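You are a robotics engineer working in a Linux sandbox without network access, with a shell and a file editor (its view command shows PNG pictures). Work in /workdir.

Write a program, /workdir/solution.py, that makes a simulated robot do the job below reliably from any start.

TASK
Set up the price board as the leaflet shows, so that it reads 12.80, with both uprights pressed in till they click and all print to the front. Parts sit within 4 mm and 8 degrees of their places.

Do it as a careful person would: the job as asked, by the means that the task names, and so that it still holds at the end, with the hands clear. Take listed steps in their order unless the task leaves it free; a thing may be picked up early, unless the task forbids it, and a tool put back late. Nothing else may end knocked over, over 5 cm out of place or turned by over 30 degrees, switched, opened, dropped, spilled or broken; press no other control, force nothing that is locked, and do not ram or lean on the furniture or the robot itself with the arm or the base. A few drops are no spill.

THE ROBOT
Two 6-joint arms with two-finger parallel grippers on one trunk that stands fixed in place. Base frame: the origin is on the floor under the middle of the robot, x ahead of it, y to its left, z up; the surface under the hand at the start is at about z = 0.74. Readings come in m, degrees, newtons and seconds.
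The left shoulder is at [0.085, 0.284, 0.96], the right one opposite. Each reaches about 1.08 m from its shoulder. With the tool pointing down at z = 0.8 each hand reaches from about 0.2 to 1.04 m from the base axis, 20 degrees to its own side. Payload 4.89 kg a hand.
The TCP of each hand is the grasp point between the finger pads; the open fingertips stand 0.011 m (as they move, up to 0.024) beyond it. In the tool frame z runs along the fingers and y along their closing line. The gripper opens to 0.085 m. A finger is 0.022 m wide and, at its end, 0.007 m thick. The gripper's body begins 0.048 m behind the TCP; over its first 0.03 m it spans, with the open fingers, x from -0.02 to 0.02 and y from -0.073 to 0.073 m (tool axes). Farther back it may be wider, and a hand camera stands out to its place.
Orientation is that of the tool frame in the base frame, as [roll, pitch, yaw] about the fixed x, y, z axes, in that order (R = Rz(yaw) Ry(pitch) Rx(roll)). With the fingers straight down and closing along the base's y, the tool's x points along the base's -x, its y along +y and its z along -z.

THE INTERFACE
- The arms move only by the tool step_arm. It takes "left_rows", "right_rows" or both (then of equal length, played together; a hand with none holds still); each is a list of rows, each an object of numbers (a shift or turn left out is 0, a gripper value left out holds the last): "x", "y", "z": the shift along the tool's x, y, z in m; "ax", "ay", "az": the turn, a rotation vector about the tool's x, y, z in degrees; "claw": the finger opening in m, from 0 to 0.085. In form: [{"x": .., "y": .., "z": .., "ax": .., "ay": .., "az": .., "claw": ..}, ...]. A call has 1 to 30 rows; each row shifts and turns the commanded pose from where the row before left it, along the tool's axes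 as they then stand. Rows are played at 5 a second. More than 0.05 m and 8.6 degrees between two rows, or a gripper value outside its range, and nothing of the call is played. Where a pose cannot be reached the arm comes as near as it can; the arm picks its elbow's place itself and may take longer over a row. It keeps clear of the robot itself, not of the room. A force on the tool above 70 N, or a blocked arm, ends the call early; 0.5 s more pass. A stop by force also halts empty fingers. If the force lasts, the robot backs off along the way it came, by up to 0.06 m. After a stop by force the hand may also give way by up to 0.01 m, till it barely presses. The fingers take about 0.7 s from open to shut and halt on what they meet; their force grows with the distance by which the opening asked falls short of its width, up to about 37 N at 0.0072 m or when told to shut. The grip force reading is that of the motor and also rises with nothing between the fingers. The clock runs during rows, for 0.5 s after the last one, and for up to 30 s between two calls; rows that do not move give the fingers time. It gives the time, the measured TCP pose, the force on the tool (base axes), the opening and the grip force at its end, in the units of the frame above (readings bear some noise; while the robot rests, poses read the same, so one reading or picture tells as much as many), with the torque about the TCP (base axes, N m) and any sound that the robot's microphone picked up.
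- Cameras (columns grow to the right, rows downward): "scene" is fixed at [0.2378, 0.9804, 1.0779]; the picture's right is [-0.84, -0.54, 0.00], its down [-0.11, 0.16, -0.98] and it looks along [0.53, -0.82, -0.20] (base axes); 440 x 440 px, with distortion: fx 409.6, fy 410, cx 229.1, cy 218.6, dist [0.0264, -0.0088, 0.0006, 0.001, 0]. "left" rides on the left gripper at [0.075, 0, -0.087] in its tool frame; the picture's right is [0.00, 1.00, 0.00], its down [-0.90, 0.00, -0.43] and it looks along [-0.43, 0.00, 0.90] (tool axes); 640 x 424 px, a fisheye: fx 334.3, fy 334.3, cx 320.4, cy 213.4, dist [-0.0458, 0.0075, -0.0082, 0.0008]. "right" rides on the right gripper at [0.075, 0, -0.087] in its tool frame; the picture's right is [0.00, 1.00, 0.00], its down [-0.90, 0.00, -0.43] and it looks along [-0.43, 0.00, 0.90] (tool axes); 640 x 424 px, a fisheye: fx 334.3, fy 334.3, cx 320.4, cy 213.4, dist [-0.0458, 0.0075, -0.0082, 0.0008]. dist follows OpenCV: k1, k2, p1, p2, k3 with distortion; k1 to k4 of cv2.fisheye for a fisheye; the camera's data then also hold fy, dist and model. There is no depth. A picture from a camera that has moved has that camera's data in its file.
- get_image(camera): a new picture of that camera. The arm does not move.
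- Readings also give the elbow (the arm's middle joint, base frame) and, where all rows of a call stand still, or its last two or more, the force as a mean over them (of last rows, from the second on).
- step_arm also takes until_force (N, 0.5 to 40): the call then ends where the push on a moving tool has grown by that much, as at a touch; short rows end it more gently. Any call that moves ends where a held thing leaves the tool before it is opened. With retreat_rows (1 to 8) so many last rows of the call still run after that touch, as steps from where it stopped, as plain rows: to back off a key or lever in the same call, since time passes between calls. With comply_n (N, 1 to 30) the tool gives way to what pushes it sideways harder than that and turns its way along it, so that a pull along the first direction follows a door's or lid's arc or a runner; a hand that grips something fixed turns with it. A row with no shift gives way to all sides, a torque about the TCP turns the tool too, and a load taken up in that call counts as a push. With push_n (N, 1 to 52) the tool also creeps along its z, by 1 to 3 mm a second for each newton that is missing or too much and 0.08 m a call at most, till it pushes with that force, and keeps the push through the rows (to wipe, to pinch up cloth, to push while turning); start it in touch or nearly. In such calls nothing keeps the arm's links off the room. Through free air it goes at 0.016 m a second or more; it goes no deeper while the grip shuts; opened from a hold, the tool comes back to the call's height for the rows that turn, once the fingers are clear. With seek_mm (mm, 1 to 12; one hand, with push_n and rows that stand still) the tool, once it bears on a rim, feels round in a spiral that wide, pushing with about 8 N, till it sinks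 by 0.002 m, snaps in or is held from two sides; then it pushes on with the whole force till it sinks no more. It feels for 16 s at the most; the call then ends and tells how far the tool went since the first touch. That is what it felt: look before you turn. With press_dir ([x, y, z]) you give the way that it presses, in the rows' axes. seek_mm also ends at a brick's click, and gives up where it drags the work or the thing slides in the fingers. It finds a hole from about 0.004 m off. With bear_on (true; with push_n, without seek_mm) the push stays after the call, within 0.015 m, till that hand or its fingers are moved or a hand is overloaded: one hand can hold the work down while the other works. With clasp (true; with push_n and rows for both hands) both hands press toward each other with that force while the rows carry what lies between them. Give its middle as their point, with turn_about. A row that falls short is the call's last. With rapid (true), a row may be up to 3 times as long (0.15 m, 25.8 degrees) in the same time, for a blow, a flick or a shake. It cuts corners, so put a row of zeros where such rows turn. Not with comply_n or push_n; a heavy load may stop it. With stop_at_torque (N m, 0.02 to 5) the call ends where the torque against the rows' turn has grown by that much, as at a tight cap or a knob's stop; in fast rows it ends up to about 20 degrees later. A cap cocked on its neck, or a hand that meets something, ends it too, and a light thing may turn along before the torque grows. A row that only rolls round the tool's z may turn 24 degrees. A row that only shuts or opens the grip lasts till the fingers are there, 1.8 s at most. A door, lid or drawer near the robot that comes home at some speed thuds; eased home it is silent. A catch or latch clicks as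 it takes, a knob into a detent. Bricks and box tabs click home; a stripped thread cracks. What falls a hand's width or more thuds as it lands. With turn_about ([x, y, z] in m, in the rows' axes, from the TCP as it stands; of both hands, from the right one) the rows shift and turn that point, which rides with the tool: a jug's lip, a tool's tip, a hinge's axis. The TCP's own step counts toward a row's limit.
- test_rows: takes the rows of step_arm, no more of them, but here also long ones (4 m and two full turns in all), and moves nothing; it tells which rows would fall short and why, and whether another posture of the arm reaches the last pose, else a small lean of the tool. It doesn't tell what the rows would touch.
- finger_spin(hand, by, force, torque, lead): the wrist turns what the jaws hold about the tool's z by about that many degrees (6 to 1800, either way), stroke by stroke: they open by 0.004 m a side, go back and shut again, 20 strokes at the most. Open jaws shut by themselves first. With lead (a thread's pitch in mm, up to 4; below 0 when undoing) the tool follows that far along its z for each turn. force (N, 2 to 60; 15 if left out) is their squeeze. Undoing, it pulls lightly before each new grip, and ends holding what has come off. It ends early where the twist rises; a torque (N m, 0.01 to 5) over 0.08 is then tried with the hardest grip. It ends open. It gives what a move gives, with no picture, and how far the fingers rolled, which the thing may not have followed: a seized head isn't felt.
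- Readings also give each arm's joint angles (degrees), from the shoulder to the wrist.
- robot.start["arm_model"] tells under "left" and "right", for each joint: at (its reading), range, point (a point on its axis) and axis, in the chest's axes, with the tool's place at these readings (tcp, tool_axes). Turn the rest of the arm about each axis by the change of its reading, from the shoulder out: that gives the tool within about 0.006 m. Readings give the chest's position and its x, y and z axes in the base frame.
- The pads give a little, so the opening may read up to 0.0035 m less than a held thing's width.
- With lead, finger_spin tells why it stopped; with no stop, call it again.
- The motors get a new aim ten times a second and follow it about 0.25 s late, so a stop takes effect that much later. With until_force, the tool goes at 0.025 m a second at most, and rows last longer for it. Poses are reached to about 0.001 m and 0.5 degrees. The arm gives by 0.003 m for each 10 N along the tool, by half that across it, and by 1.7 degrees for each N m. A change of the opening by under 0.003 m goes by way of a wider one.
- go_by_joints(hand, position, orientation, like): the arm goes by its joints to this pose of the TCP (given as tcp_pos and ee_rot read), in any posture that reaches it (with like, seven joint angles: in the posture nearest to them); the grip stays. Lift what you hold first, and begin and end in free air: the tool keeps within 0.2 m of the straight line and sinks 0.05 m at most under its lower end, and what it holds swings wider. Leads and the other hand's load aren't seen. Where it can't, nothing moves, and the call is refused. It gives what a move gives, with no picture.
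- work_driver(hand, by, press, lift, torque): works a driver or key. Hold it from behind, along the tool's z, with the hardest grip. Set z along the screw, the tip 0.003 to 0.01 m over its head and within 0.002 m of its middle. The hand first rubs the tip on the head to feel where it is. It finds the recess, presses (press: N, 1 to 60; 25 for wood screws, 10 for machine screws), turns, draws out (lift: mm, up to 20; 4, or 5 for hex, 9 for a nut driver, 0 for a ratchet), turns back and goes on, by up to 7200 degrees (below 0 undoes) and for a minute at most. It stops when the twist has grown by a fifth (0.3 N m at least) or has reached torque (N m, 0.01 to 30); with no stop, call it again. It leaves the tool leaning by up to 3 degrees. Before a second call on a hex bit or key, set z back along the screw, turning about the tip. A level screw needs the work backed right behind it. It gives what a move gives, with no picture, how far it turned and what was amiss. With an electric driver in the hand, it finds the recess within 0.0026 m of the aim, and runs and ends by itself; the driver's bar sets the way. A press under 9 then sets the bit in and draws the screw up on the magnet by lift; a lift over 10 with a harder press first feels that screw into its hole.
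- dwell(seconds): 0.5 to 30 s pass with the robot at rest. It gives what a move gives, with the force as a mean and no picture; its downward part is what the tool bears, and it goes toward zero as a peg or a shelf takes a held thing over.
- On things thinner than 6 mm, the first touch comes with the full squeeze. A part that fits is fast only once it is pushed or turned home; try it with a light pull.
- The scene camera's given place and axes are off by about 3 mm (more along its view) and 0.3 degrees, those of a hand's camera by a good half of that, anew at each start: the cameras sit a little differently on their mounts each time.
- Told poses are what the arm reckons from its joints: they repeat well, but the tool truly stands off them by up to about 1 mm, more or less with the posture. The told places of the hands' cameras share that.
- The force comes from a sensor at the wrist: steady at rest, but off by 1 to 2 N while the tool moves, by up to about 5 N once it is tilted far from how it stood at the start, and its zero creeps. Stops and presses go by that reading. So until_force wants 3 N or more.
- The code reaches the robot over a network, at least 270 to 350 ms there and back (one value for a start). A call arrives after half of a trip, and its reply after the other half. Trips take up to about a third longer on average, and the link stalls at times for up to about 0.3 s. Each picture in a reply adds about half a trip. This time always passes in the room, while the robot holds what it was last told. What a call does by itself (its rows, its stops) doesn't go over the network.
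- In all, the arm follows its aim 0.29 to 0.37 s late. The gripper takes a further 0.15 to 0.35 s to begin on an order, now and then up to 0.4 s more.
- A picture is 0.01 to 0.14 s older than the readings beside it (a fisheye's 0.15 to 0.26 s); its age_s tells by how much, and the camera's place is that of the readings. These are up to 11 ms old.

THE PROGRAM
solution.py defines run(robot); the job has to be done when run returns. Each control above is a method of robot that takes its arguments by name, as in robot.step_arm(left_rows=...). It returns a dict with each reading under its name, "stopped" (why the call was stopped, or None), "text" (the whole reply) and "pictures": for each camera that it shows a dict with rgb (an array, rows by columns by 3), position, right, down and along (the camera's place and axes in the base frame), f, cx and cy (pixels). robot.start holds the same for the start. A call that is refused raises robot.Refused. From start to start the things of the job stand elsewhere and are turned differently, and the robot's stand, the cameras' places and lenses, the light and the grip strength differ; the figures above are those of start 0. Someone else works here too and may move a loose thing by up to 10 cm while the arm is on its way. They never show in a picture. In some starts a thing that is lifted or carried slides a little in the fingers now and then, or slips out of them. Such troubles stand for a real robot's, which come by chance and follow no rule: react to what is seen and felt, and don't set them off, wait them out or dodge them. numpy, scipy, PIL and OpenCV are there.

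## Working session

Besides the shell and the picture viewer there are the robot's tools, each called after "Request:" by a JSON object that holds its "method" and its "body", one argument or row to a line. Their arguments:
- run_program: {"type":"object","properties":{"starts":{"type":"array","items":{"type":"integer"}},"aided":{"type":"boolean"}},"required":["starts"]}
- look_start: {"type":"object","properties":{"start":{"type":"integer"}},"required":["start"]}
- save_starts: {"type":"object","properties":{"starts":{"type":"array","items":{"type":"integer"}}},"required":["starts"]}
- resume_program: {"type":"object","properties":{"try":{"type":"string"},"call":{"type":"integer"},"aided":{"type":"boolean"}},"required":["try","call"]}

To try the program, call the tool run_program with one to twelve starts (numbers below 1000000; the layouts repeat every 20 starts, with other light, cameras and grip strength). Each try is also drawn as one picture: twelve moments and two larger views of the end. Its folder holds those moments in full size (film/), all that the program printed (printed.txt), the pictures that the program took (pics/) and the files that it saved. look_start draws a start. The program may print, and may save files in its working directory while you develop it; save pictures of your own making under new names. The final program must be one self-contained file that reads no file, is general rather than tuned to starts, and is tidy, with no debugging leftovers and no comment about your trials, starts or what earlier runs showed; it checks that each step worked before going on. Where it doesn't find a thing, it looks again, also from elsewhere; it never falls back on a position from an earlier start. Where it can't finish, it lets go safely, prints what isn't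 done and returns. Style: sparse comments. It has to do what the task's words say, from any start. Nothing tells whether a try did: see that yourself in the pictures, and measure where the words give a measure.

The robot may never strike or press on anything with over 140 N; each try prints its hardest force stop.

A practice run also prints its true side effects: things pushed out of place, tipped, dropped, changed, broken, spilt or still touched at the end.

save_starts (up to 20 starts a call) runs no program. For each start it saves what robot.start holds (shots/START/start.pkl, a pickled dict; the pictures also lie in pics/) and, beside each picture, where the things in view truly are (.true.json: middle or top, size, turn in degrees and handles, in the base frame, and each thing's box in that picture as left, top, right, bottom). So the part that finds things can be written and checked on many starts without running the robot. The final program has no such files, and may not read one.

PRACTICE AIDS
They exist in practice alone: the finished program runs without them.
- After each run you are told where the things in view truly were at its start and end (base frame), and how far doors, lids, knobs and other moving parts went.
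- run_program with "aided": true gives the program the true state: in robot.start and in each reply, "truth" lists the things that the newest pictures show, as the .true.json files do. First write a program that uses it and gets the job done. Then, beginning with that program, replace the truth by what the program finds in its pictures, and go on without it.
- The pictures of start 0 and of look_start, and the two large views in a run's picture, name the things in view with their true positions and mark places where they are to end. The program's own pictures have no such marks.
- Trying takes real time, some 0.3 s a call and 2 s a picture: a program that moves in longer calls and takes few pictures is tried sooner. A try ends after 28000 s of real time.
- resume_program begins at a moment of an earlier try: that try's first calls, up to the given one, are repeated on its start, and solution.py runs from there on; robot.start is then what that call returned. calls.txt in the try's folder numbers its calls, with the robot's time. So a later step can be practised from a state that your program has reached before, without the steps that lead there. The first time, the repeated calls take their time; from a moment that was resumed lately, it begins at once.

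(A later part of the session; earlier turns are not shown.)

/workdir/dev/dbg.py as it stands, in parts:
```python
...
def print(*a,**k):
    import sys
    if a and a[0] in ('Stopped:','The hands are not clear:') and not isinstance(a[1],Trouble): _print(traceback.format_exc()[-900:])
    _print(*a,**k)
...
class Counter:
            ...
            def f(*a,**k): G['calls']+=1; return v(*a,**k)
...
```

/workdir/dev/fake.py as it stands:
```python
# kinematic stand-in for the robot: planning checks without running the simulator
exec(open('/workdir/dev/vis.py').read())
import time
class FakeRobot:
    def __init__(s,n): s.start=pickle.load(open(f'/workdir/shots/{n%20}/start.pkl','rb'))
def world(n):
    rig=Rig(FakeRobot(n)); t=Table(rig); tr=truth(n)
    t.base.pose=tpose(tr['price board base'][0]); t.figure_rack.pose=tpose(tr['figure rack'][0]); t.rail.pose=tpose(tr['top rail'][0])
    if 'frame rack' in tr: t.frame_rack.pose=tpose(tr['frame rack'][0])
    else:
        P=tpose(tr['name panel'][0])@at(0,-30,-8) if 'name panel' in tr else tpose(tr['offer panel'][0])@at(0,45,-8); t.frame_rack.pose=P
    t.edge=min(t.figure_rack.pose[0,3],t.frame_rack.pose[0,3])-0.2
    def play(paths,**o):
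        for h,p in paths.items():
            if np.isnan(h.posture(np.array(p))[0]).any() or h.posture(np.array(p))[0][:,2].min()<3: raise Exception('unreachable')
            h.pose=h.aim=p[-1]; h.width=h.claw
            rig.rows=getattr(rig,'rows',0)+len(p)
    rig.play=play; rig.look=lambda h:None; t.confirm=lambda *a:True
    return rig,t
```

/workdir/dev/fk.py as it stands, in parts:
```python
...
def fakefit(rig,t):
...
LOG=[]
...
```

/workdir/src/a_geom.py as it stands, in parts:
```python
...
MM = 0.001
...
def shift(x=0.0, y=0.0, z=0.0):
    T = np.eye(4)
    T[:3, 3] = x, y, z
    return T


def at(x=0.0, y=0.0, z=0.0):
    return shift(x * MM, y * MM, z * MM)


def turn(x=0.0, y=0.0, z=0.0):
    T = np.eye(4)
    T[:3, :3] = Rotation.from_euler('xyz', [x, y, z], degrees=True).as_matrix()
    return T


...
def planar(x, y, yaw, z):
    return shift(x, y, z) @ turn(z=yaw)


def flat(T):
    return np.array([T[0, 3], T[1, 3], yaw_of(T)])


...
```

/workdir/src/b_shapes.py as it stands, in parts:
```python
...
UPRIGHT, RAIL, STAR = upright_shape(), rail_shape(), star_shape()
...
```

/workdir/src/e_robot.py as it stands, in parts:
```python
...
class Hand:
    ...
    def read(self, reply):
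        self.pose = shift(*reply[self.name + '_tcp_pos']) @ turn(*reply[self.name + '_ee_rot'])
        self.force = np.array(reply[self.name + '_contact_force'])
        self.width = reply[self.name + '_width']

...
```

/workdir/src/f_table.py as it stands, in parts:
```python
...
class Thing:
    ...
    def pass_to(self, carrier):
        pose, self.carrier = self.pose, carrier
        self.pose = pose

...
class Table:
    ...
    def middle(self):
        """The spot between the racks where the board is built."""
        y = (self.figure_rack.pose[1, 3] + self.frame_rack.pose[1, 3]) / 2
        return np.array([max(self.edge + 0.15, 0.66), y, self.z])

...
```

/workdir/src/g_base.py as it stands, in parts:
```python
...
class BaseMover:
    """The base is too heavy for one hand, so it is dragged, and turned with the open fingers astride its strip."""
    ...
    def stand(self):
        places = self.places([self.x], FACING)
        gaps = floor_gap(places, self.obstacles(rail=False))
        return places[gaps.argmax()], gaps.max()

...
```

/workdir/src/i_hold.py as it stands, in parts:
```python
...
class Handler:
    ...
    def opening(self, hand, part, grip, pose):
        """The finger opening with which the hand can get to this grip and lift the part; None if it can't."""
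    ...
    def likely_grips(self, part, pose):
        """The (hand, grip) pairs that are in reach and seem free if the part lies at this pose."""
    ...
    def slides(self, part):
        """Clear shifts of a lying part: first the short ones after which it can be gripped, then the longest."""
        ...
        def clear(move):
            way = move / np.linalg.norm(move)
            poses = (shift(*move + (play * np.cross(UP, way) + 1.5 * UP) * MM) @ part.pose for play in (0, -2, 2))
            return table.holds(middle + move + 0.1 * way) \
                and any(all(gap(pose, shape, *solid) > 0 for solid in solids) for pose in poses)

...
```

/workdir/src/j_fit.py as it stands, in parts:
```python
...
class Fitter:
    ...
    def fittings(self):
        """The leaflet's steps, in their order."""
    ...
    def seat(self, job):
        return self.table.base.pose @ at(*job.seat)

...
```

```bash
cd /workdir && cat src/j_fit.py src/k_run.py
```

```text
# ---------------------------------------------------------------- fitting the parts

PRICE = '1280'
SEAT = 16
UPRIGHT_TOP = SEAT + 200
HOVER = 12


@dataclasses.dataclass
class Fitting:
    """Where a part goes (mm, in the base's frame), and from where that is watched: (bearing, rise, distance)."""
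    part: Thing
    seat: tuple
    mouth: float
    eyes: list
    leeway: float = 6
    clicks: bool = False
    clicked: bool = False
    stuck: bool = False
    hand: Hand = None

    @property
    def depth(self):
        return self.mouth - self.seat[2]

    def high(self, grip):
        """The height over the seat at which the part is clear of it, however far it has slid in this grip."""
        return self.depth + 15 + max(sag(grip.pose, np.eye(4), self.part.shape) / MM, 30)


class Fitter:
    def __init__(self, table):
        self.table, self.rig = table, table.rig
        self.finder = Finder(table)
        self.handler = Handler(table, self.finder)

    def learn_prints(self, rack, hand):
        """Notes the print of the plates in a rack."""
        table = self.table
        for bearing, aim in lattice((0, 15, -15), (-0.02, 0.12)):
            view = table.overlook(hand, apply(rack.pose, (0, aim, 0.04)), (bearing,), 0.2)
            if view is None or not table.confirm(rack, [view]):
                table.locate(rack, hand)
                continue
            for part in [part for part in table.on(rack) if not part.marks]:
                width, thickness, height = part.shape.size / MM
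                low = 30 if part is table.star else 16 * (rack is table.figure_rack)
                points = face_points((0, -thickness / 2, (low + height) / 2), (width - 6, 0, height - low - 6))
                points = points[part.shape.distance(points) < MM]
                seen = view.clear(apply(part.pose, points), table.solids(but=[part]))
                if seen.mean() > 0.8:
                    points = points[seen]
                    part.marks = [Mark(points, np.array([0, -1, 0]), shades(view, apply(part.pose, points)))]
            if all(part.marks for part in table.on(rack)):
                return
        raise Trouble(f'the {rack.name} could not be seen from near')

    def read_tiles(self):
        """The tiles by their figures."""
        tiles = self.table.tiles
        lines = [np.vstack([np.linspace(a, b, 30) for stroke in strokes for a, b in zip(stroke, stroke[1:])])
                 for strokes in STROKES.values()]
        marks = [tile.marks[0] for tile in tiles]
        inks = [[np.exp(-cdist(mark.points[:, ::2] / MM, line).min(1) ** 2 / 12) for mark in marks] for line in lines]
        scores = np.array([[np.corrcoef(ink, -mark.shades[:, 1])[0, 1] for ink, mark in zip(row, marks)]
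                           for row in inks])
        order = linear_sum_assignment(-scores)[1]
        if scores[range(len(lines)), order].min() < 0.5:
            raise Trouble('the figures could not be read')
        for figure, i in zip(STROKES, order):
            tiles[i].name = f'tile {figure}'
        return {figure: tiles[i] for figure, i in zip(STROKES, order)}

    def fittings(self):
        """The leaflet's steps, in their order."""
        table, tiles = self.table, self.read_tiles()
        low, side = [(25, 25, 230), (40, 30, 230), (10, 20, 250)], [(75, 25, 265), (90, 28, 280), (60, 25, 300)]
        front, near = [(12, 15, 270), (25, 20, 270), (0, 25, 270)], [(20, 22, 230), (35, 25, 230), (5, 25, 250)]
        row = zip([tiles[figure] for figure in PRICE] + [table.unit], SLOTS)
        return [Fitting(tile, (x, STRIP_Y, SEAT), STRIP_TOP, low) for tile, x in row][::-1] \
            + [Fitting(upright, (x, SOCKET_Y, SEAT), SOCKET_TOP, side, clicks=True)
               for upright, x in zip(table.uprights, (SOCKET_X, -SOCKET_X))] \
            + [Fitting(part, (0, SOCKET_Y, z), UPRIGHT_TOP, front)
               for part, z in ((table.name_panel, 84), (table.offer_panel, 158), (table.rail, UPRIGHT_TOP - 16))] \
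            + [Fitting(table.star, (0, SOCKET_Y, UPRIGHT_TOP - 10), UPRIGHT_TOP + 6, near, leeway=10)]

    def seat(self, job):
        return self.table.base.pose @ at(*job.seat)

    def twin(self, job, hand, grip):
        """The part's turn about its height, if it has no front, that makes this grip easiest at the seat."""
        ways = [turn()] + [turn(z=180)] * (job.part.shape in MARKS)
        return min(ways, key=lambda way: strain(hand, self.seat(job) @ way @ grip.pose))

    def merit(self, job, hand, grip, need=0.002):
        """The cost of fitting the part with this grip, and a function that checks that it can be done."""
        if job.part.sightings is not None or grip.width > 2 * job.part.shape.size.min():
            return np.inf, None
        tool = self.seat(job) @ self.twin(job, hand, grip) @ grip.pose
        path = [tool, tool @ at(z=-STANDOFF), tool, at(z=job.high(grip)) @ tool]
        options = dict(width=grip.width + 0.014, but=[job.part], arms=False)
        return strain(hand, tool), lambda: self.table.passable(hand, path, need, **options)

    def serves(self, job, hand, grip):
        cost, check = self.merit(job, hand, grip, -0.001)
        return cost < HANDOVER_COST + 1 and check()

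    def eye_pose(self, hand, target, bearing, rise, distance):
        """The tool pose for a look at the target from the board's front, this far round to the hand's own side."""
        bearing = yaw_of(self.table.base.pose) - FACING - bearing * hand.side
        eye = target + turn(y=rise, z=bearing)[:3, :3] @ (-distance * MM, 0, 0)
        return self.rig.viewpoint(hand, eye, target + 0.03 * UP, bearing)

    def watch(self, job, hand, grip=None, choice=0):
        """Brings the other hand's camera to where it sees the part go in, out of the way of a hand with this grip."""
        table, observer = self.table, self.rig.other(hand)
        target = apply(table.base.pose, np.multiply((*job.seat[:2], job.mouth), MM))
        tools = [self.seat(job) @ at(z=z) @ self.twin(job, hand, grip) @ grip.pose
                 for z in ((job.depth + HOVER, job.high(grip), 0) if grip else ())]
        eyes = job.eyes[choice % len(job.eyes):] + job.eyes[:choice % len(job.eyes)]
        for eye in eyes + lattice((50, 75, 100, 0), (25, 40), (280, 340)):
            goal = self.eye_pose(observer, target, *eye)
            sightline = np.array([(goal @ observer.mount)[:3, 3], target])
            clear = observer.reaches(goal) and not any(
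                gripper_shape(grip.width).hides(*np.split(apply(inv(tool), sightline), 2))[0] for tool in tools[:1])
            for tool in tools:
                with hand.supposing(tool):
                    clear = clear and table.room(observer, goal, OPEN) > 0.012
            if clear and apart(goal, observer.aim)[0] < 0.01:
                return True
            observer.claw = OPEN
            if clear and table.visit(observer, goal):
                return True
        return False

    def prepare(self, job, hand, grip):
        return self.serves(job, hand, grip) and self.watch(job, hand, grip)

    def sight(self, job, trust=1.1):
        """Measures the part and what it goes into with both cameras. Tells whether all of them were made out."""
        others = {self.table.base: self.table.steady_base()}
        views = [self.rig.look(hand) for hand in self.rig.hands]
        return bool(self.handler.measure_part(job.part, views, [job.part.pose, self.seat(job)], others, trust))

    def offset(self, job):
        """The part's bottom corners from the seat's: the greatest way aside, and the heights of its two ends, in mm."""
        half = job.part.shape.size[0] / 2
        ends = np.array([(-half, 0, 0), (half, 0, 0)])
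        off = (apply(inv(self.seat(job)) @ job.part.pose, ends) - ends) / MM
        return np.linalg.norm(off[:, :2], axis=1).max(), off[:, 2]

    def engaged(self, job, slack=1.0):
        aside, heights = self.offset(job)
        return aside < job.leeway * slack and heights.max() < job.depth - 4 \
            and apart(self.seat(job), job.part.pose)[1] < 1.8 * job.leeway * slack

    def bring(self, job, height, force):
        """Moves the held part to this height over its seat. Tells whether something stopped it."""
        hand = job.part.carrier
        goal = self.seat(job) @ at(z=height) @ inv(job.part.offset) @ hand.lag()
        return self.rig.go(hand, goal, step=0.005, spin=2, until_force=force)

    def line_up(self, job, attempt):
        """Carries the held part to just over its seat. Tells whether it is seen there."""
        table, rig, handler, part = self.table, self.rig, self.handler, job.part
        hand = part.carrier
        part.offset = part.offset @ self.twin(job, hand, handler.hold_on(part))
        grip = handler.hold_on(part)
        if not self.watch(job, hand, grip, attempt):
            table.park(rig.other(hand))
        table.travel(hand, self.seat(job) @ at(z=job.high(grip)) @ grip.pose)
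        if not self.watch(job, hand, grip, attempt):
            raise Trouble('its place cannot be watched')
        if not self.sight(job):
            handler.sight_held(part)
            if not table.confirm(table.base, [rig.look(rig.other(hand))]):
                table.locate(table.base, rig.other(hand))
            return False
        for _ in range(3 * self.serves(job, hand, handler.hold_on(part))):
            if self.bring(job, job.depth + HOVER, 8):
                rig.go(hand, at(z=20) @ hand.aim)
            if not self.sight(job):
                return False
            aside, heights = self.offset(job)
            if aside < 2 and np.abs(heights - job.depth - HOVER).max() < 4:
                return True
        return False

    def insert(self, job):
        """Lets the part in from just over its seat, and lets go. It stays in the hand if it doesn't enter."""
        rig, hand = self.rig, job.part.carrier
        rig.clicked = False
        stopped = self.bring(job, job.depth + 4, 8)
        for depth in (11, 32)[:1 + (job.depth > 50)]:
            stopped = stopped or self.bring(job, job.depth - depth, 10)
            if not (self.sight(job, 1.4) and self.engaged(job) or rig.clicked):
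                rig.go(hand, at(z=depth + 25) @ hand.aim, step=0.01)
                return
        if stopped:
            rig.go(hand, at(z=-self.offset(job)[1].max() - 5) @ hand.aim, step=0.003, until_force=12)
        else:
            self.bring(job, -5, 10)
        if job.clicks and not rig.clicked:
            rig.go(hand, at(z=-12) @ hand.aim, step=0.003, until_force=20)
        job.clicked, job.stuck, job.hand = job.clicks and rig.clicked, False, hand
        rig.go(hand, at(z=max(hand.force[2], 0) * 0.3) @ hand.aim, settle=1)
        self.handler.release(job.part, self.table.base)

    def press(self, job, hand):
        """Presses on the part's top with the shut fingers, at its higher end."""
        table, rig, part = self.table, self.rig, job.part
        heights = self.offset(job)[1]
        x = np.clip((heights[1] - heights[0]) * 30, -70, 70) * (part.shape.size[0] > 0.2)
        top = apply(part.pose, (x * MM, 0, part.shape.bounds[1, 2]))
        tools = [shift(*top) @ turn(z=yaw_of(table.base.pose) + yaw) @ DOWN @ shift(z=-tip_depth(0))
                 for yaw in (0, 180, 90, -90)]
        table.park(rig.other(hand))
        for tool in sorted(tools, key=lambda tool: apart(tool, hand.aim)[1]):
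            if table.passable(hand, [at(z=z) @ tool for z in (-heights.max(), 30)], 0.001, width=0.0, but=[part]):
                table.travel(hand, at(z=30) @ tool, 0.0)
                rig.clicked = False
                rig.go(hand, at(z=-heights.max() - 12) @ tool, step=0.003, until_force=25 if job.clicks else 14)
                job.clicked |= job.clicks and rig.clicked
                rig.go(hand, at(z=50) @ tool)
                rig.grip(hand, 0.02)
                return

    def finish(self, job):
        """Looks at the part that was let go, and presses it home if need be. Tells whether it sits."""
        part, hand = job.part, job.hand or self.rig.right
        part.pass_to(self.table.base)
        for presses in range(4):
            seen = not presses and self.sight(job)
            seen = seen or any(self.watch(job, hand, None, k) and self.sight(job) for k in range(2))
            if not seen or not self.engaged(job):
                job.stuck = part.fallen
                part.lose()
                return False
            height = self.offset(job)[1].max()
            if job.clicked or height < (3.5 if presses else 2.8) and (presses or not job.clicks):
                return True
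            if presses < 3:
                self.press(job, hand)
        job.stuck = True
        return False

    def join(self, job):
        """An upright or the rail sits without play, and helps from now on to measure the board."""
        if job.part.shape in (UPRIGHT, RAIL):
            job.part.pose = self.seat(job)
            self.table.frame.append(job.part)

    def fit_part(self, job):
        handler, part = self.handler, job.part
        merit, problems, attempts = functools.partial(self.merit, job), ['it did not go in'], itertools.count()
        self.finder.remember(part)
        for _ in range(50):
            hand = handler.holder(part)
            try:
                if part.lost:
                    self.finder.seek(part, [self.seat(job) @ at(z=z) for z in np.arange(0, job.depth, 15)])
                    handler.recognise(part)
                elif not hand and part.sightings is None and self.engaged(job, 2) and not job.stuck:
                    if self.finish(job):
                        return self.join(job)
                elif not hand:
                    if not handler.take(part, merit, functools.partial(self.prepare, job)):
                        self.make_room(part)
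                elif part.sightings is not None:
                    handler.inspect(part)
                elif not self.serves(job, hand, handler.hold_on(part)):
                    handler.hand_over(part, merit)
                elif self.line_up(job, next(attempts)):
                    self.insert(job)
            except Dropped:
                handler.after_slip(part)
            except Trouble as trouble:
                problems.append(trouble)
                if len(problems) > 5:
                    break
                if part.fallen and not handler.holder(part):
                    part.lose()
        raise Trouble(f'the {part.name} is not fitted: {problems[-1]}')

    def make_room(self, part):
        """For a part that the fingers can't get at: takes the loose rail away from it, or else pushes it aside."""
        table, rail = self.table, self.table.rail
        if part is not rail and rail.carrier is None and gap(part.pose, part.shape, rail.pose, RAIL) < 0.025:
            for lane in RAIL_LANES:
                home = table.frame_rack.pose @ at(0, lane, RACK_TOP)
                if gap(part.pose, part.shape, home, RAIL) > 0.025:
                    self.clear_rail(lane)
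                    return self.finder.remember(part)
        if not (part.fallen or part is rail):
            raise Trouble(f'the {part.name} stands where it cannot be gripped')
        self.handler.nudge(part)

    def clear_rail(self, lane=RAIL_LANES[0]):
        """Lays the top rail on the frame rack, out of the way."""
        table, handler, rail = self.table, self.handler, self.table.rail
        home = table.frame_rack.pose @ at(0, lane, RACK_TOP) @ shift(*RAIL.middle)

        def place():
            swing = turn(z=wrap(yaw_of(home) - yaw_of(rail.pose), 180))
            return shift(*home[:3, 3]) @ swing @ shift(*-apply(rail.pose, RAIL.middle)) @ rail.pose

        def merit(hand, grip):
            path = [at(z=z) @ place() @ grip.pose for z in (3, 50)]
            return 0, lambda: table.passable(hand, path, 0.001, width=0.04, but=[rail], arms=False)

        self.finder.remember(rail)
        for _ in range(12):
            try:
                if rail.lost:
                    self.finder.seek(rail)
                elif not handler.holder(rail):
                    if not handler.take(rail, merit):
                        handler.nudge(rail)
                else:
                    handler.lay(rail, place())
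                    return self.finder.seek(rail) if rail.fallen else table.locate(rail, self.rig.right)
            except Dropped:
                handler.after_slip(rail)
            except Trouble:
                if handler.holder(rail):
                    self.put_down(rail)
        raise Trouble('the top rail could not be moved out of the way')

    def misplaced(self, jobs):
        """Looks at the whole board from the front. Gives the parts that are not seen in their places."""
        table, rig = self.table, self.rig
        target = apply(table.base.pose, (0, 0, 0.14))
        for hand in rig.hands:
            table.park(hand)
        for hand in rig.hands:
            goals = (self.eye_pose(hand, target, *eye) for eye in lattice((30, 45, 60), (20, 35), (360, 300)))
            hand.claw = OPEN
            any(table.drive(hand, table.route(hand, goal)) for goal in goals)
        plates = [job.part for job in jobs if job.part.prints()]
        bodies = {part: Body(part.shape, part.pose, (1.5,) * 6, reach=4) for part in plates}
        board = bodies[table.base] = table.steady_base()
        views = table.measure([rig.look(hand) for hand in rig.hands], bodies)
        table.base.pose = board.pose

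        def sits(job):
            if job.part in table.frame:
                return board.match > 0.42
            job.part.pose = pose = bodies[job.part].pose
            shown = max(likeness(mark, view, pose) or 0 for mark in job.part.prints() for view in views)
            return shown > 0.4 and self.engaged(job) and self.offset(job)[1].max() < 4

        return [job.part for job in jobs if not sits(job)]

    def put_down(self, part):
        """Lays the held part on the table near the board."""
        table = self.table
        for x, yaw in lattice((0.18, 0.12, 0.24, -0.12), (0, 90, -90, 180)):
            pose = shift(*table.middle() + (x, 0, 0)) @ turn(z=yaw) @ DOWN @ part.offset
            try:
                return self.handler.lay(part, shift(z=table.z - apply(pose, part.shape.skin)[:, 2].min()) @ pose)
            except Dropped:
                return self.handler.after_slip(part)
            except Trouble:
                continue
        hand = part.carrier
        self.rig.go(hand, shift(z=table.z - hand.aim[2, 3]) @ hand.aim, step=0.005, until_force=6)
        self.handler.release(part, None)

    def let_go(self):
        """Puts down whatever is still held, and takes the hands away."""
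        for hand in self.rig.hands:
            for part in self.table.on(hand):
                self.put_down(part)
        self.table.arrange({hand: self.table.parking(hand) for hand in self.rig.hands})


# ---------------------------------------------------------------- the job

def place_base(table, fitter):
    mover = BaseMover(table)
    for _ in range(14):
        if mover.in_place():
            return
        if mover.rail_in_the_way():
            fitter.clear_rail()
        else:
            mover.step()
    raise Trouble('the base could not be turned to the front')


def run(robot):
    table = Table(Rig(robot))
    fitter = Fitter(table)
    undone = ['all parts']
    try:
        table.survey()
        place_base(table, fitter)
        fitter.learn_prints(table.figure_rack, table.rig.left)
        fitter.learn_prints(table.frame_rack, table.rig.right)
        jobs = fitter.fittings()
        for i, job in enumerate(jobs):
            undone = [job.part.name for job in jobs[i:]]
            fitter.fit_part(job)
        undone = []
        undone = [part.name for part in fitter.misplaced(jobs)]
    except Exception as trouble:
        print('Stopped:', trouble)
    if table.edge is not None:
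        try:
            fitter.let_go()
        except Exception as trouble:
            print('The hands are not clear:', trouble)
    print('Not in place: ' + ', '.join(undone) if undone else 'The price board is set up.')
```

```bash
cd /workdir && cat src/f_table.py src/e_robot.py
```

```text
# ---------------------------------------------------------------- the table and what stands on it

FACING = -90.0
ALL_YAWS, RACK_YAWS = np.arange(0, 360, 3.0), np.arange(FACING - 40, FACING + 41, 2.0)
ON_TABLE = (5, 5, 0.3, 0.05, 0.05, 2)
CAMERA_PLAY = (0.7, 0.15)
WRIST_RADIUS = 0.062
RACK_TOP, RAIL_LANES = 8, (-108, -7)


class Thing:
    """Something whose pose is kept relative to what carries it: a rack, the base, a hand, or None."""

    def __init__(self, name, shape, carrier=None, offset=None):
        self.name, self.shape, self.carrier, self.offset = name, shape, carrier, offset
        self.lost = self.fallen = False
        self.marks = list(MARKS.get(shape, ()))
        self.sightings = None
        self.surveyed = None
        self.misses = []

    @property
    def pose(self):
        return self.offset if self.carrier is None else self.carrier.pose @ self.offset

    @pose.setter
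    def pose(self, pose):
        self.offset = pose if self.carrier is None else inv(self.carrier.pose) @ pose

    def pass_to(self, carrier):
        pose, self.carrier = self.pose, carrier
        self.pose = pose

    def lose(self):
        self.pass_to(None)
        self.lost = True

    def prints(self):
        return [] if self.shape in MARKS else self.marks

    def credit(self, body, views):
        """How well a body that was fitted to these views stands for this part; 0 if it doesn't."""
        scores = [likeness(mark, view, body.pose) for mark in self.prints() for view in views if self.sightings is None]
        shown = max((score for score in scores if score is not None), default=0.4)
        sure = body.match >= 0.42 and shown > 0.3 and body.seen >= (6 if shown > 0.6 else 15)
        return body.seen * body.match * (0.5 + shown) * sure


class Table:
    """Where things are, as last seen, and how to get about between them."""

    def __init__(self, rig):
        self.rig = rig
        self.z = 0.74
        self.edge = None
        self.doubts = []
        self.frame = []
        self.rng = np.random.default_rng(0)
        self.base, self.rail = Thing('base', BASE), Thing('top rail', RAIL)
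        self.figure_rack, self.frame_rack = Thing('figure rack', FIGURE_RACK), Thing('frame rack', FRAME_RACK)
        self.tiles = [Thing('figure tile', TILE, self.figure_rack, at(*place, 10)) for place in RACK_PLACES[:6]]
        self.star = Thing('star', STAR, self.figure_rack, at(*RACK_PLACES[7], 10))
        self.unit = Thing('unit tile', UNIT, self.figure_rack, at(*RACK_PLACES[8], 10))
        self.uprights = [Thing('upright', UPRIGHT, self.frame_rack, at(x, 107, 10)) for x in (-50, 50)]
        self.name_panel = Thing('name panel', NAME_PANEL, self.frame_rack, at(0, 30, 8))
        self.offer_panel = Thing('offer panel', OFFER_PANEL, self.frame_rack, at(0, -45, 8))
        self.things = [self.base, self.figure_rack, self.frame_rack, self.rail, self.star, self.unit, self.name_panel,
                       self.offer_panel] + self.tiles + self.uprights
        self.patterns = {self.base: (BASE_PATTERN, ALL_YAWS, 0.5), self.rail: (RAIL_PATTERN, ALL_YAWS[:60], 0.5),
                         self.frame_rack: (FRAME_RACK_PATTERN, RACK_YAWS, 0.4),
                         self.figure_rack: (FIGURE_RACK_PATTERN, RACK_YAWS, 0.3)}

    def on(self, carrier):
        return [t for t in self.things if t.carrier is carrier]

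    def known(self):
        return [t for t in self.things
                if not t.lost and t.offset is not None and getattr(t.carrier, 'offset', True) is not None]

    def solids(self, but=()):
        return [(t.pose, t.shape) for t in self.known() if t not in but]

    def obstacles(self, but=()):
        """The solids, and what is kept clear of without being measured."""
        left, right = self.figure_rack.pose, self.frame_rack.pose
        return self.solids(but) + self.doubts + [(left, LEAFLET_ZONE), (left, FIGURE_RIM), (right, FRAME_RIM)]

    def middle(self):
        """The spot between the racks where the board is built."""
        y = (self.figure_rack.pose[1, 3] + self.frame_rack.pose[1, 3]) / 2
        return np.array([max(self.edge + 0.15, 0.66), y, self.z])

    def holds(self, points):
        """Which points are over the part of the table that the hands can work on."""
        x, y = points[..., 0], points[..., 1]
        return (x > self.edge - 0.01) & (x < 1.2) & (np.abs(y - self.middle()[1]) < 0.62)

    def survey(self):
        rig = self.rig
        views = [rig.look(hand, rig.robot.start['pictures'][hand.name]) for hand in rig.hands]
        for eye_x, aim_x, eye_y, aim_y in ((0.42, 0.76, 0.3, 0.25), (0.66, 1.05, 0.2, 0.12), (0.52, 0.7, 0.2, 0.0),
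                                           (0.64, 1.0, 0.45, 0.5)):
            goals = {hand: rig.viewpoint(hand, (eye_x, hand.side * eye_y, 1.16), (aim_x, hand.side * aim_y, self.z))
                     for hand in rig.hands}
            rig.move({hand: [shift(z=max(1.04 - hand.aim[2, 3], 0)) @ hand.aim, goal] for hand, goal in goals.items()})
            views += [rig.look(hand) for hand in rig.hands]
            if len(views) >= 6 and all(self.find(t, views) for t in (self.base, self.frame_rack, self.figure_rack)):
                self.edge = self.find_edge(views)
                if self.find(self.rail, views):
                    return
        raise Trouble('not every part was found')

    def find_edge(self, views):
        """The x of the table's front edge, between the racks."""
        racks = np.array([self.figure_rack.pose[:3, 3], self.frame_rack.pose[:3, 3]])
        sure = racks[:, 0].min() - 0.14
        xs, ys = np.arange(sure - 0.2, sure + 0.03, 0.002), racks[:, 1].mean() + np.linspace(-0.25, 0.25, 26)
        pale = colour_at(views, self.z, 'pale', np.stack(np.meshgrid(xs, ys, [self.z], indexing='ij'), -1)[:, :, 0])
        share = (pale > 0.5).mean(1)
        rise = share[8:] - share[:-8]
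        if rise.max() < 0.3:
            return sure
        return min(sure, xs[4:-4][rise > 0.9 * rise.max()].max())

    def load(self, thing):
        """The parts that are seen as one with a thing: all that stand in a rack, or the frame on the base."""
        return self.frame if thing is self.base else self.on(thing)

    def laden(self, thing):
        shape = Shape().add(thing.shape, (0, 0, 0))
        for part in self.load(thing):
            shape.add(part.shape, part.offset[:3, 3] / MM)
        return shape

    def measure(self, views, bodies, camera_play=CAMERA_PLAY, rounds=3):
        """Fits the bodies of a {thing: body} dict; whatever else is known may hide them. Nothing is stored."""
        rest = self.solids(but=[part for thing in bodies for part in (thing, *self.load(thing))])
        views = [copy.copy(view) for view in views]
        for view in views:
            view.screens = view.screens + rest
        fit(views, list(bodies.values()), camera_play if len(views) > 1 else (0, 0), rounds)
        return views

    def steady_base(self):
        """The base for a fit in which little of it shows: held near where it was last seen from above."""
        return Body(self.laden(self.base), self.base.surveyed, (0.8, 0.8, 0.3, 0.1, 0.1, 0.3), reach=4)

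    def floor(self, thing, pose):
        on_rack = thing is self.rail and np.all(np.abs(apply(inv(self.frame_rack.pose), pose[:3, 3])[:2]) < 0.14)
        return self.z + RACK_TOP * MM * on_rack

    def find(self, thing, views, near=None):
        """Searches the pictures for something that lies on the table."""
        pattern, yaws, least = self.patterns[thing]
        best, found = 0.0, None
        for score, pose in search(views, self.z, pattern, yaws, near, count=4 if thing is self.rail else 1):
            stray = thing is self.rail and (pose[0, 3] < self.edge
                                            or BASE.distance(apply(inv(self.base.pose), pose[:3, 3])) < 0.005)
            if score > 0.3 * least and not stray:
                pose[2, 3] = self.floor(thing, pose)
                body = Body(self.laden(thing), pose, ON_TABLE, reach=10)
                self.measure(views, {thing: body})
                if body.match > (0.38 if score > least else 0.62) and score + body.match > best:
                    best, found = score + body.match, body.pose
        if found is not None:
            thing.pose = thing.surveyed = found
        return found is not None

    def confirm(self, thing, views):
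        """Refines the pose of something that lies on the table, if it is still where it was."""
        pivot = inv(thing.pose) @ shift(*apply(thing.pose, thing.shape.middle))
        body = Body(self.laden(thing), thing.pose, ON_TABLE, pivot)
        self.measure(views, {thing: body})
        if body.match > 0.55 and body.seen >= 15:
            thing.pose = thing.surveyed = body.pose
            return True
        return False

    def overlook(self, hand, point, bearings=(0,), height=0.36):
        """A picture of this point from above, or None if the hand can't get there."""
        for back, bearing in itertools.product((0.18, 0.3, 0.42), bearings):
            eye = point + turn(z=bearing)[:3, :3] @ (-back, 0, height)
            if self.visit(hand, self.rig.viewpoint(hand, eye, point, bearing)):
                return self.rig.look(hand)
        return None

    def locate(self, thing, hand):
        """Looks for the thing round where it was last seen, then from other sides and farther off."""
        views = []
        for bearing, height in ((0, 0.36), (-35, 0.36), (35, 0.36), (0, 0.46)):
            views += filter(None, [self.overlook(hand, thing.pose[:3, 3], (bearing, 0), height)])
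            if views and self.find(thing, views, thing.pose[:3, 3] if len(views) < 3 else None):
                return
        raise Trouble(f'the {thing.name} was not found again')

    def room(self, hand, pose, width=None, but=(), arms=True, sagging=False):
        """How far the gripper, its load and the wrist are from the table, the things and the other arm."""
        load, other = self.on(hand), self.rig.other(hand)
        moving = [(pose, gripper_shape(max(hand.width, hand.claw) if width is None else width))]
        moving += [(pose @ t.offset, t.shape) for t in load if t not in but]
        moving += [(shift(z=-sag(pose, T, shape)) @ T, shape) for T, shape in moving[1:] if sagging]
        solids = self.obstacles(but=load + list(but)) + [(other.pose, gripper_shape(other.width))] * arms
        points, wrist = np.vstack([apply(T, shape.skin) for T, shape in moving]), hand.wrist(pose)
        gaps = [points[:, 2].min() - self.z] + [gap(*a, *b) for a in moving for b in solids]
        from_wrist = [wrist[:, 2].min() - self.z] + [shape.distance(apply(inv(T), wrist)).min() for T, shape in solids]
        if arms:
            other_wrist = other.wrist(other.pose)
            from_wrist += [cdist(points, other_wrist).min(), cdist(wrist, other_wrist).min() - WRIST_RADIUS - 0.02]
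        return min(min(gaps), min(from_wrist) - WRIST_RADIUS)

    def passable(self, hand, poses, need, **options):
        """Whether the hand gets along these poses with this much room."""
        start = (poses[0] is hand.aim or hand.reaches(poses[0])) and self.room(hand, poses[0], **options) >= need
        way = start and hand.follow(poses, 0.03)
        return bool(way) and all(self.room(hand, T, **options) >= need for T in way)

    def route(self, hand, goal):
        """The lowest clear way to the goal: up, across and down, else a detour. None if there is none."""
        if not hand.reaches(goal) or self.room(hand, goal) < 0.001:
            return None
        tight = min(0.008, self.room(hand, hand.aim), self.room(hand, goal)) - 0.002
        low = min(hand.aim[2, 3], goal[2, 3])
        heights = np.arange(low, max(low + 0.1, 1.26), 0.04)
        for ample, lean, height, flip in lattice((True, False), (0, 0.8), heights, (False, True)):
            first, last = (shift(*max(height - T[2, 3], 0) * np.array([-lean * (T[0, 3] > 0.85), 0, 1])) @ T
                           for T in (hand.aim, goal))
            across = [first] + [shift(*(first[:3, 3] + last[:3, 3]) / 2) @ DOWN] * flip + [last]
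            legs = [hand.follow(poses, 0.035) for poses in ([hand.aim, first], across, [last, goal])]
            wide = 0.028 if ample else 0.012
            if all(legs) and all(self.room(hand, T, sagging=ample) >= wide for T in across + legs[1]) \
                    and all(self.room(hand, T) >= tight for T in legs[0] + legs[2]):
                return across + [goal]
        return self.detour(hand, goal)

    def detour(self, hand, goal):
        """Grows random clear ways from the hand and from the goal till two of them can be joined."""
        trees = [[([T], self.room(hand, T))] for T in (hand.aim, goal)]
        for lap in range(400):
            tree, others = trees[lap % 2], trees[1 - lap % 2]
            way, room = tree[-1 - min(int(self.rng.exponential(3)), len(tree) - 1)]
            size = self.rng.choice((0.15, 0.4, 1))
            step = shift(*size * self.rng.normal((-0.02, 0, 0.04), 0.06)) @ way[-1]
            step = step @ twist(size * self.rng.normal((0, 0, -0.03, 0, 0, 0), (0, 0, 0.02, 0.25, 0.25, 0.6)))
            roomy = min(self.room(hand, step), 0.02) if hand.reaches(step) else -1
            need = min(room, 0.015)
            if roomy < need or step[2, 3] > 1.3 or not self.passable(hand, [way[-1], step], need - 0.002):
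                continue
            tree.append((way + [step], roomy))
            costs = [np.dot(apart(step, rest[-1]), (1, 0.003)) - 10 * min(room, 0.02) for rest, room in others]
            rest, room = others[np.argmin(costs)]
            if min(room, roomy) > 0.012 and self.passable(hand, [step, rest[-1]], 0.012):
                return ((rest + [step] + way[::-1]) if lap % 2 else (way + [step] + rest[::-1]))[1:]
        return None

    def drive(self, hand, way):
        """Tells whether the hand got to the end of the way. It backs off if it was stopped."""
        if not way:
            return False
        if self.rig.go(hand, *way) or apart(hand.pose, way[-1])[0] > 0.012:
            self.rig.go(hand, at(z=50) @ hand.aim)
            return False
        return True

    def visit(self, hand, goal):
        """Takes the hand to the goal if it can get there; the other hand makes way if it is empty."""
        other = self.rig.other(hand)
        if not hand.reaches(goal) or self.room(hand, goal, arms=False) < 0.001:
            return False
        way = self.route(hand, goal)
        if not (way or other.holds or self.parked(other)) and self.drive(other, self.route(other, self.parking(other))):
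            way = self.route(hand, goal)
        return self.drive(hand, way)

    def travel(self, hand, goal, claw=None):
        if claw is not None:
            hand.claw = claw
        if not self.visit(hand, goal):
            raise Trouble(f'no clear way for the {hand.name} hand')

    def arrange(self, goals):
        """Takes both hands, open, to these poses; the one whose way is clear goes first."""
        for hand in sorted(goals, key=lambda hand: self.route(hand, goals[hand]) is None):
            self.travel(hand, goals[hand], OPEN)

    def parking(self, hand):
        return shift(0.5, self.middle()[1] + 0.42 * hand.side, 1.1) @ DOWN

    def parked(self, hand):
        return apart(hand.aim, self.parking(hand))[0] < 0.02

    def park(self, hand):
        if not self.parked(hand):
            self.travel(hand, self.parking(hand))


# ---------------------------------------------------------------- the robot

OPEN = 0.085
UPPER_ARM, FOREARM, ARM_OFFSET, WRIST_LINK, WRIST_TO_TCP = 0.425, 0.392, 0.134, 0.1, 0.242


class Trouble(Exception):
    """A step did not work."""


class Dropped(Trouble):
    """A part has left the fingers."""


class Hand:
    def __init__(self, name, start):
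        self.name = name
        self.side = 1 if name == 'left' else -1
        self.read(start)
        self.aim = self.pose
        self.claw = OPEN
        self.holds = 0.0
        self.mount = inv(self.pose) @ camera_pose(start['pictures'][name])
        self.mend = np.eye(4)
        self.mends = []
        model = start['arm_model'][name]
        self.shoulder = np.add(start['chest position'], model['point'][0])
        self.limits = np.delete(np.array(model['range'], float), 2, axis=0) + (4, -4)
        self.limits[2, 0], self.limits[4] = 14, (15, 165)

    def read(self, reply):
        self.pose = shift(*reply[self.name + '_tcp_pos']) @ turn(*reply[self.name + '_ee_rot'])
        self.force = np.array(reply[self.name + '_contact_force'])
        self.width = reply[self.name + '_width']

    def lag(self):
        """What has to be added to a pose for the arm to get there."""
        return inv(self.pose) @ self.aim

    def rows(self, path):
        steps = [untwist(inv(A) @ B) / np.repeat([1, DEG], 3) for A, B in zip(path, path[1:])]
        return [dict(zip(('x', 'y', 'z', 'ax', 'ay', 'az', 'claw'), map(float, (*step, self.claw)))) for step in steps]

    @contextlib.contextmanager
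    def supposing(self, pose):
        saved, self.pose = self.pose, pose
        try:
            yield
        finally:
            self.pose = saved

    def calibrate(self, picture):
        """Corrects the camera's told place by where it sees its own open fingers."""
        view, fingers = View(picture), Body(open_fingers_shape(), self.pose, reach=12)
        fit([view], [fingers], (2.0, 0.25), rounds=3)
        if fingers.match > 0.6:
            self.mends.append(untwist(inv(camera_pose(picture)) @ view.pose))
            self.mend = twist(np.median(self.mends, axis=0))

    def posture(self, tools):
        """The six joint angles at these poses of the tool, and the corners from the elbow to the wrist."""
        mirror = np.array([1, self.side, 1])
        x, z = tools[..., :3, 0] * mirror, tools[..., :3, 2] * mirror
        wrist = (tools[..., :3, 3] - self.shoulder) * mirror - WRIST_TO_TCP * z
        radius = np.maximum(np.hypot(wrist[..., 0], wrist[..., 1]), ARM_OFFSET)
        heading = np.arctan2(wrist[..., 1], wrist[..., 0]) + np.arcsin(ARM_OFFSET / radius)
        ahead = np.stack([np.cos(heading), np.sin(heading), 0 * heading], -1)
        aside = np.cross(UP, ahead)
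        link = np.cross(z, aside)
        link /= np.linalg.norm(link, axis=-1, keepdims=True) + 1e-12
        end = wrist - WRIST_LINK * link
        far, high = dot(end, ahead), end[..., 2]
        stretch = (far ** 2 + high ** 2 - UPPER_ARM ** 2 - FOREARM ** 2) / (2 * UPPER_ARM * FOREARM)
        bend = np.arccos(np.clip(stretch, -1, 1)) - np.maximum(stretch - 1, 0)
        lift = np.arctan2(far, high) - np.arctan2(FOREARM * np.sin(bend), UPPER_ARM + FOREARM * np.cos(bend))
        pitch = (lift + bend + np.arctan2(link[..., 2], dot(link, ahead)) + 76 * DEG) % (2 * np.pi) - 76 * DEG
        swing, roll = np.arccos(np.clip(-dot(z, aside), -1, 1)), np.arctan2(-dot(x, np.cross(link, z)), -dot(x, link))
        elbow = UPPER_ARM * (np.sin(lift)[..., None] * ahead + np.cos(lift)[..., None] * UP)
        corners = np.stack([elbow, end + ARM_OFFSET * aside, end, wrist], -2) * mirror + self.shoulder
        return np.stack([-heading, lift, bend, pitch, swing, roll], -1) / DEG, corners

    def excess(self, joints):
        return np.maximum(self.limits[:, 0] - joints, joints - self.limits[:, 1]).max(-1)

    def reaches(self, tools):
        """Which of these poses the arm takes without nearing a limit, stretching out or flipping."""
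        return self.excess(self.posture(tools)[0]) < 0

    def follow(self, poses, step):
        """The poses on the way from the first of these to the last; None if the arm can't follow them.
        If it starts beyond a limit, it may not get any farther beyond."""
        way = np.array([T for A, B in zip(poses, poses[1:]) for T in between(A, B, step, 15)])
        joints = self.posture(np.vstack([[poses[0]], way]))[0]
        excess = self.excess(joints)
        return list(way) if excess.max() <= max(excess[0], 0) and np.abs(np.diff(joints, axis=0)).max() < 60 else None

    def wrist(self, tool):
        """Points along the forearm and the wrist."""
        corners = self.posture(tool)[1]
        return np.vstack([np.linspace(a, b, n) for a, b, n in zip(corners, corners[1:], (8, 4, 3))])


def between(A, B, step, spin):
    """Poses on the straight way from A to B, B included."""
    way = B[:3, 3] - A[:3, 3]
    swing = untwist(inv(A) @ B)[3:]
    n = int(max(1, np.ceil(np.linalg.norm(way) / step - 1e-6), np.ceil(np.linalg.norm(swing) / DEG / spin - 1e-6)))
    return [shift(*way * i / n) @ A @ twist(np.r_[0, 0, 0, swing * i / n]) for i in range(1, n + 1)]


class Rig:
    def __init__(self, robot):
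        self.robot = robot
        self.left, self.right = self.hands = [Hand(name, robot.start) for name in ('left', 'right')]
        self.reply = robot.start
        self.clicked = False

    def other(self, hand):
        return self.left if hand is self.right else self.right

    def take(self, reply):
        self.reply = reply
        for hand in self.hands:
            hand.read(reply)
        sounds = [line for line in reply['text'].split('\n') if 'heard' in line]
        self.clicked |= any('snap' in line or 'click' in line for line in sounds)

    def check_holds(self):
        for hand in self.hands:
            if hand.width < 0.5 * hand.holds:
                raise Dropped(f'a part slipped out of the {hand.name} hand')

    def play(self, paths, **options):
        """Plays lists of poses, one for each hand named. Returns why it was stopped, or None."""
        while any(paths.values()):
            paths = {hand: between(hand.aim, path[0], 0.049, 8.5) + path[1:] if path else [hand.aim]
                     for hand, path in paths.items()}
            length = min(max(map(len, paths.values())), 30)
            played = {hand: ([hand.aim] + path + path[-1:] * length)[:length + 1] for hand, path in paths.items()}
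            paths = {hand: path[length:] for hand, path in paths.items()}
            rows = {hand.name + '_rows': hand.rows(path) for hand, path in played.items()}
            self.take(self.robot.step_arm(**rows, **options))
            stopped = self.reply['stopped']
            for hand, path in played.items():
                off = apart(path[-1], hand.pose)[0]
                if stopped and "row's line" in stopped:
                    fine = [T for A, B in zip(path, path[1:]) for T in between(A, B, 0.0002, 0.2)]
                    hand.aim = min(fine, key=lambda T: np.linalg.norm((T - hand.pose)[:3] * [0.1, 0.1, 0.1, 1]))
                else:
                    hand.aim = hand.pose if stopped or off > 0.004 + 0.0004 * np.linalg.norm(hand.force) else path[-1]
                stopped = stopped or ('the arm fell short' if off > 0.025 else None)
            self.check_holds()
            if stopped:
                return stopped
        return None

    def move(self, routes, step=0.045, spin=8.0, settle=2, **options):
        paths = {}
        for hand, route in routes.items():
            legs = [between(A, B, step, spin) + [B] for A, B in zip([hand.aim] + list(route), route)
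                    if not np.allclose(A, B)]
            paths[hand] = sum(legs, [])[:-1] + [route[-1]] * (settle if legs else max(settle, 1))
        return self.play(paths, **options)

    def go(self, hand, *route, claw=None, **options):
        if claw is not None:
            hand.claw = claw
        return self.move({hand: route}, **options)

    def grip(self, hand, claw):
        self.go(hand, hand.aim, claw=claw, settle=1)

    def look(self, hand, picture=None):
        picture = picture or self.robot.get_image(camera=hand.name)['pictures'][hand.name]
        if hand.width > 0.084 and len(hand.mends) < 5:
            hand.calibrate(picture)
        screens = [(h.pose, gripper_shape(h.width)) for h in self.hands]
        return View(picture, camera_pose(picture) @ hand.mend, screens)

    def viewpoint(self, hand, eye, target, yaw=0.0):
        """The tool pose that puts the hand's camera at `eye`, looking at `target`."""
        along = np.subtract(target, eye) / np.linalg.norm(np.subtract(target, eye))
        right = turn(z=yaw)[:3, 1]
        right = right - along * (along @ right)
        right /= np.linalg.norm(right)
        T = shift(*eye)
        T[:3, :3] = np.c_[right, np.cross(along, right), along]
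        return T @ inv(hand.mount)
```

```bash
cd /workdir && export OMP_NUM_THREADS=1 OPENBLAS_NUM_THREADS=1; (timeout 500 python3 dev/far.py "[12,19]" > /tmp/far1.txt 2>&1 &) ; timeout 500 python3 dev/far.py "[28,35]" > /tmp/far2.txt 2>&1; sleep 20; cat /tmp/far1.txt /tmp/far2.txt; cat dev/fk.py
```

```text
12 15 [1056. -447.  -96.] FAIL many 3s Nr[-60.   6.][ 0.5  0.1 -0.8] Nr[ -16. -149.][ 0.2 -0.  -1. ] Nr[ 17. 164.][ 0.2 -0.1 -1. ] Nr[ -17. -164.][ 0.2  0.1 -1. ] Nr[ 17. 164.][ 0.2 -0.1 -1. ] Nr[ -17. -164.][ 0.2  0.1 -1. ] Nr[ 17. 164.][ 0.2 -0.1 -1. ] Nr[ -17. -164.][ 0.2  0.  -1. ] Nr[ 17. 164.][ 0.1 -0.2 -1. ]
19 15 [1060. -442. -102.] FAIL many 2s Nr[-59.  12.][ 0.5  0.  -0.9] Nr[ -34. -161.][ 0.3  0.1 -1. ] Nr[ 34. 161.][ 0.  -0.1 -1. ] Nr[ -34. -161.][ 0.3  0.1 -1. ] Nr[ 34. 161.][ 0.1 -0.1 -1. ] Nr[ -34. -161.][ 0.3 -0.1 -0.9] Nr[ 34. 161.][ 0.1 -0.  -1. ] Nr[ -34. -161.][ 0.3 -0.  -1. ] Nr[ 34. 161.][ 0.1 -0.1 -1. ]
28 15 [1085. -428. -103.] FAIL many 3s Nr[-73.  17.][ 0.6 -0.1 -0.8] Nr[ -38. -161.][ 0.4 -0.  -0.9] Nr[ -3. -15.][ 0.2  0.1 -1. ] Nr[ 38. 161.][ 0.1 -0.1 -1. ] Nr[ -38. -161.][ 0.4  0.1 -0.9] Nr[ 38. 161.][ 0.1 -0.1 -1. ] Nr[ -38. -161.][ 0.3  0.  -0.9] Nr[ 28. 117.][ 0.1 -0.1 -1. ] Nr[ -28. -117.][ 0.3  0.1 -1. ]
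35 2 [1094. -253.  -66.] FAIL the top rail lies where it cannot be gripped 18s Nr[  6. -14.][ 0.4  0.2 -0.9] Nr[ 19. -41.][ 0.5  0.2 -0.9] Nr[ 19. -41.][ 0.5  0.1 -0.9] Nr[ 19. -41.][ 0.6  0.1 -0.8]
exec(open('/workdir/dev/fake.py').read())
import sys
def fakefit(rig,t):
    f=Fitter(t); f.read_tiles=lambda:dict(zip('871024',t.tiles)); f.sight=lambda *a,**k:True
    t.locate=lambda *a:None
    h=f.handler
    oc=h.close_on
    def close_on(hand,part,grip):
        rig.grip=lambda hh,c:(setattr(hh,'claw',c),setattr(hh,'width',max(c,grip.width) if c==0 else c))
        g=grip.pose; LOG.append('%s:%s c%s d%s p%s'%(part.name[:6],hand.name[0],np.round(g[:3,1]).astype(int),g[:3,2].round(1),(g[:3,3]/MM).round()))
        return oc(hand,part,grip)
    h.close_on=close_on
    def play(paths,**o):
        for hh,p in paths.items():
            if np.isnan(hh.posture(np.array(p))[0]).any() or hh.posture(np.array(p))[0][:,2].min()<3: raise Exception('unreachable')
            hh.pose=hh.aim=p[-1]; hh.width=max(hh.claw,hh.holds)
            rig.rows=getattr(rig,'rows',0)+len(p)
    rig.play=play
    def finish(job): job.part.pose=f.seat(job); return True
    f.finish=finish
    h.sight_held=lambda p:None
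    f.finder.remember=lambda part:(f.finder.tour(),setattr(f.finder,'vacated',(part.pose,part.shape)))
    ow=f.watch
    def watch(job,hand,*a):
        r=ow(job,hand,*a); o=rig.other(hand); e=apply(inv(t.base.pose),(o.pose@o.mount)[:3,3])/MM-np.array([*job.seat[:2],job.mouth])
        LOG.append('  watch %s:%s b%.0f r%.0f d%.0f'%(job.part.name[:4],r,np.degrees(np.arctan2(e[0],-e[1])),np.degrees(np.arcsin(e[2]/np.linalg.norm(e))),np.linalg.norm(e))); return r
    f.watch=watch
    return f
LOG=[]
if __name__=='__main__':
  for n in eval(sys.argv[1]):
    rig,t=world(n); m=BaseMover(t); t0=time.time(); f=fakefit(rig,t); LOG.clear()
    try:
        if m.rail_in_the_way(): f.clear_rail(); t.rail.pose=planar(*flat(t.rail.pose),0.748)
        t.base.pose=planar(*m.stand()[0],0.74)
        jobs=f.fittings()
        for job in jobs: f.fit_part(job)
        f.let_go()
    except Trouble as e: print('TROUBLE',e)
    print(n,'%.1fs'%(time.time()-t0),rig.rows); 
    for l in LOG: 
        k=l.split(':',1)
        if l not in globals().setdefault('SEEN',set()): print('   ',l); SEEN.add(l)
```

```bash
cd /workdir && export OMP_NUM_THREADS=1 OPENBLAS_NUM_THREADS=1; cat > /tmp/dbgfar.py <<'EOF'
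import sys; __name__='x'
exec(open('/workdir/dev/fk.py').read())
seed=int(sys.argv[1])
rng=np.random.default_rng(seed); n=rng.choice([1,2,3,6,7,8,10,15,17,19,9,13]); rig,t=world(n); m=BaseMover(t); f=fakefit(rig,t); LOG.clear()
t.base.pose=planar(*m.stand()[0],0.74); jobs=f.fittings()
for j in jobs[:9]: j.part.pass_to(t.base); j.part.pose=f.seat(j)
P=t.frame_rack.pose@at(rng.uniform(-110,110),rng.uniform(235,290))@turn(z=rng.uniform(-25,25)); t.rail.pose=shift(-0.06,0.006,0)@P
print('mid',t.middle(),'rack',flat(t.frame_rack.pose),'base',flat(t.base.pose),'rail',flat(t.rail.pose), RAIL.size)
for k in range(2):
    print([ (mv[:2]/MM).round() for mv in f.handler.slides(t.rail)[:8]])
    print(len(f.handler.likely_grips(t.rail,t.rail.pose)))
    for dy in (-0.16,0.16,0.3):
        pose=shift(0,dy,0)@t.rail.pose
        L=f.handler.likely_grips(t.rail,pose); print(dy,len(L),sum(bool(f.handler.opening(h,t.rail,g,pose)) for h,g in L[:60]))
    t.rail.pose=shift(-0.016,-0.149,0)@t.rail.pose
EOF
python3 /tmp/dbgfar.py 12
```

```text
mid [ 0.74 -0.07  0.74] rack [  0.8   -0.39 -80.  ] base [  0.74  -0.05 -90.  ] rail [  1.    -0.44 -96.04] [0.26 0.02 0.02]
[array([ -16., -149.]), array([ 17., 164.]), array([ -11., -104.]), array([ 13., 119.]), array([ 8., 75.]), array([ -6., -60.]), array([ 3., 30.]), array([ -2., -15.])]
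0
-0.16 0 0
0.16 26 12
0.3 12 12
[array([ 17., 164.]), array([ 13., 119.]), array([ 8., 75.]), array([ 3., 30.]), array([30., -3.]), array([75., -8.]), array([119., -13.])]
0
-0.16 0 0
0.16 62 2
0.3 80 48
```

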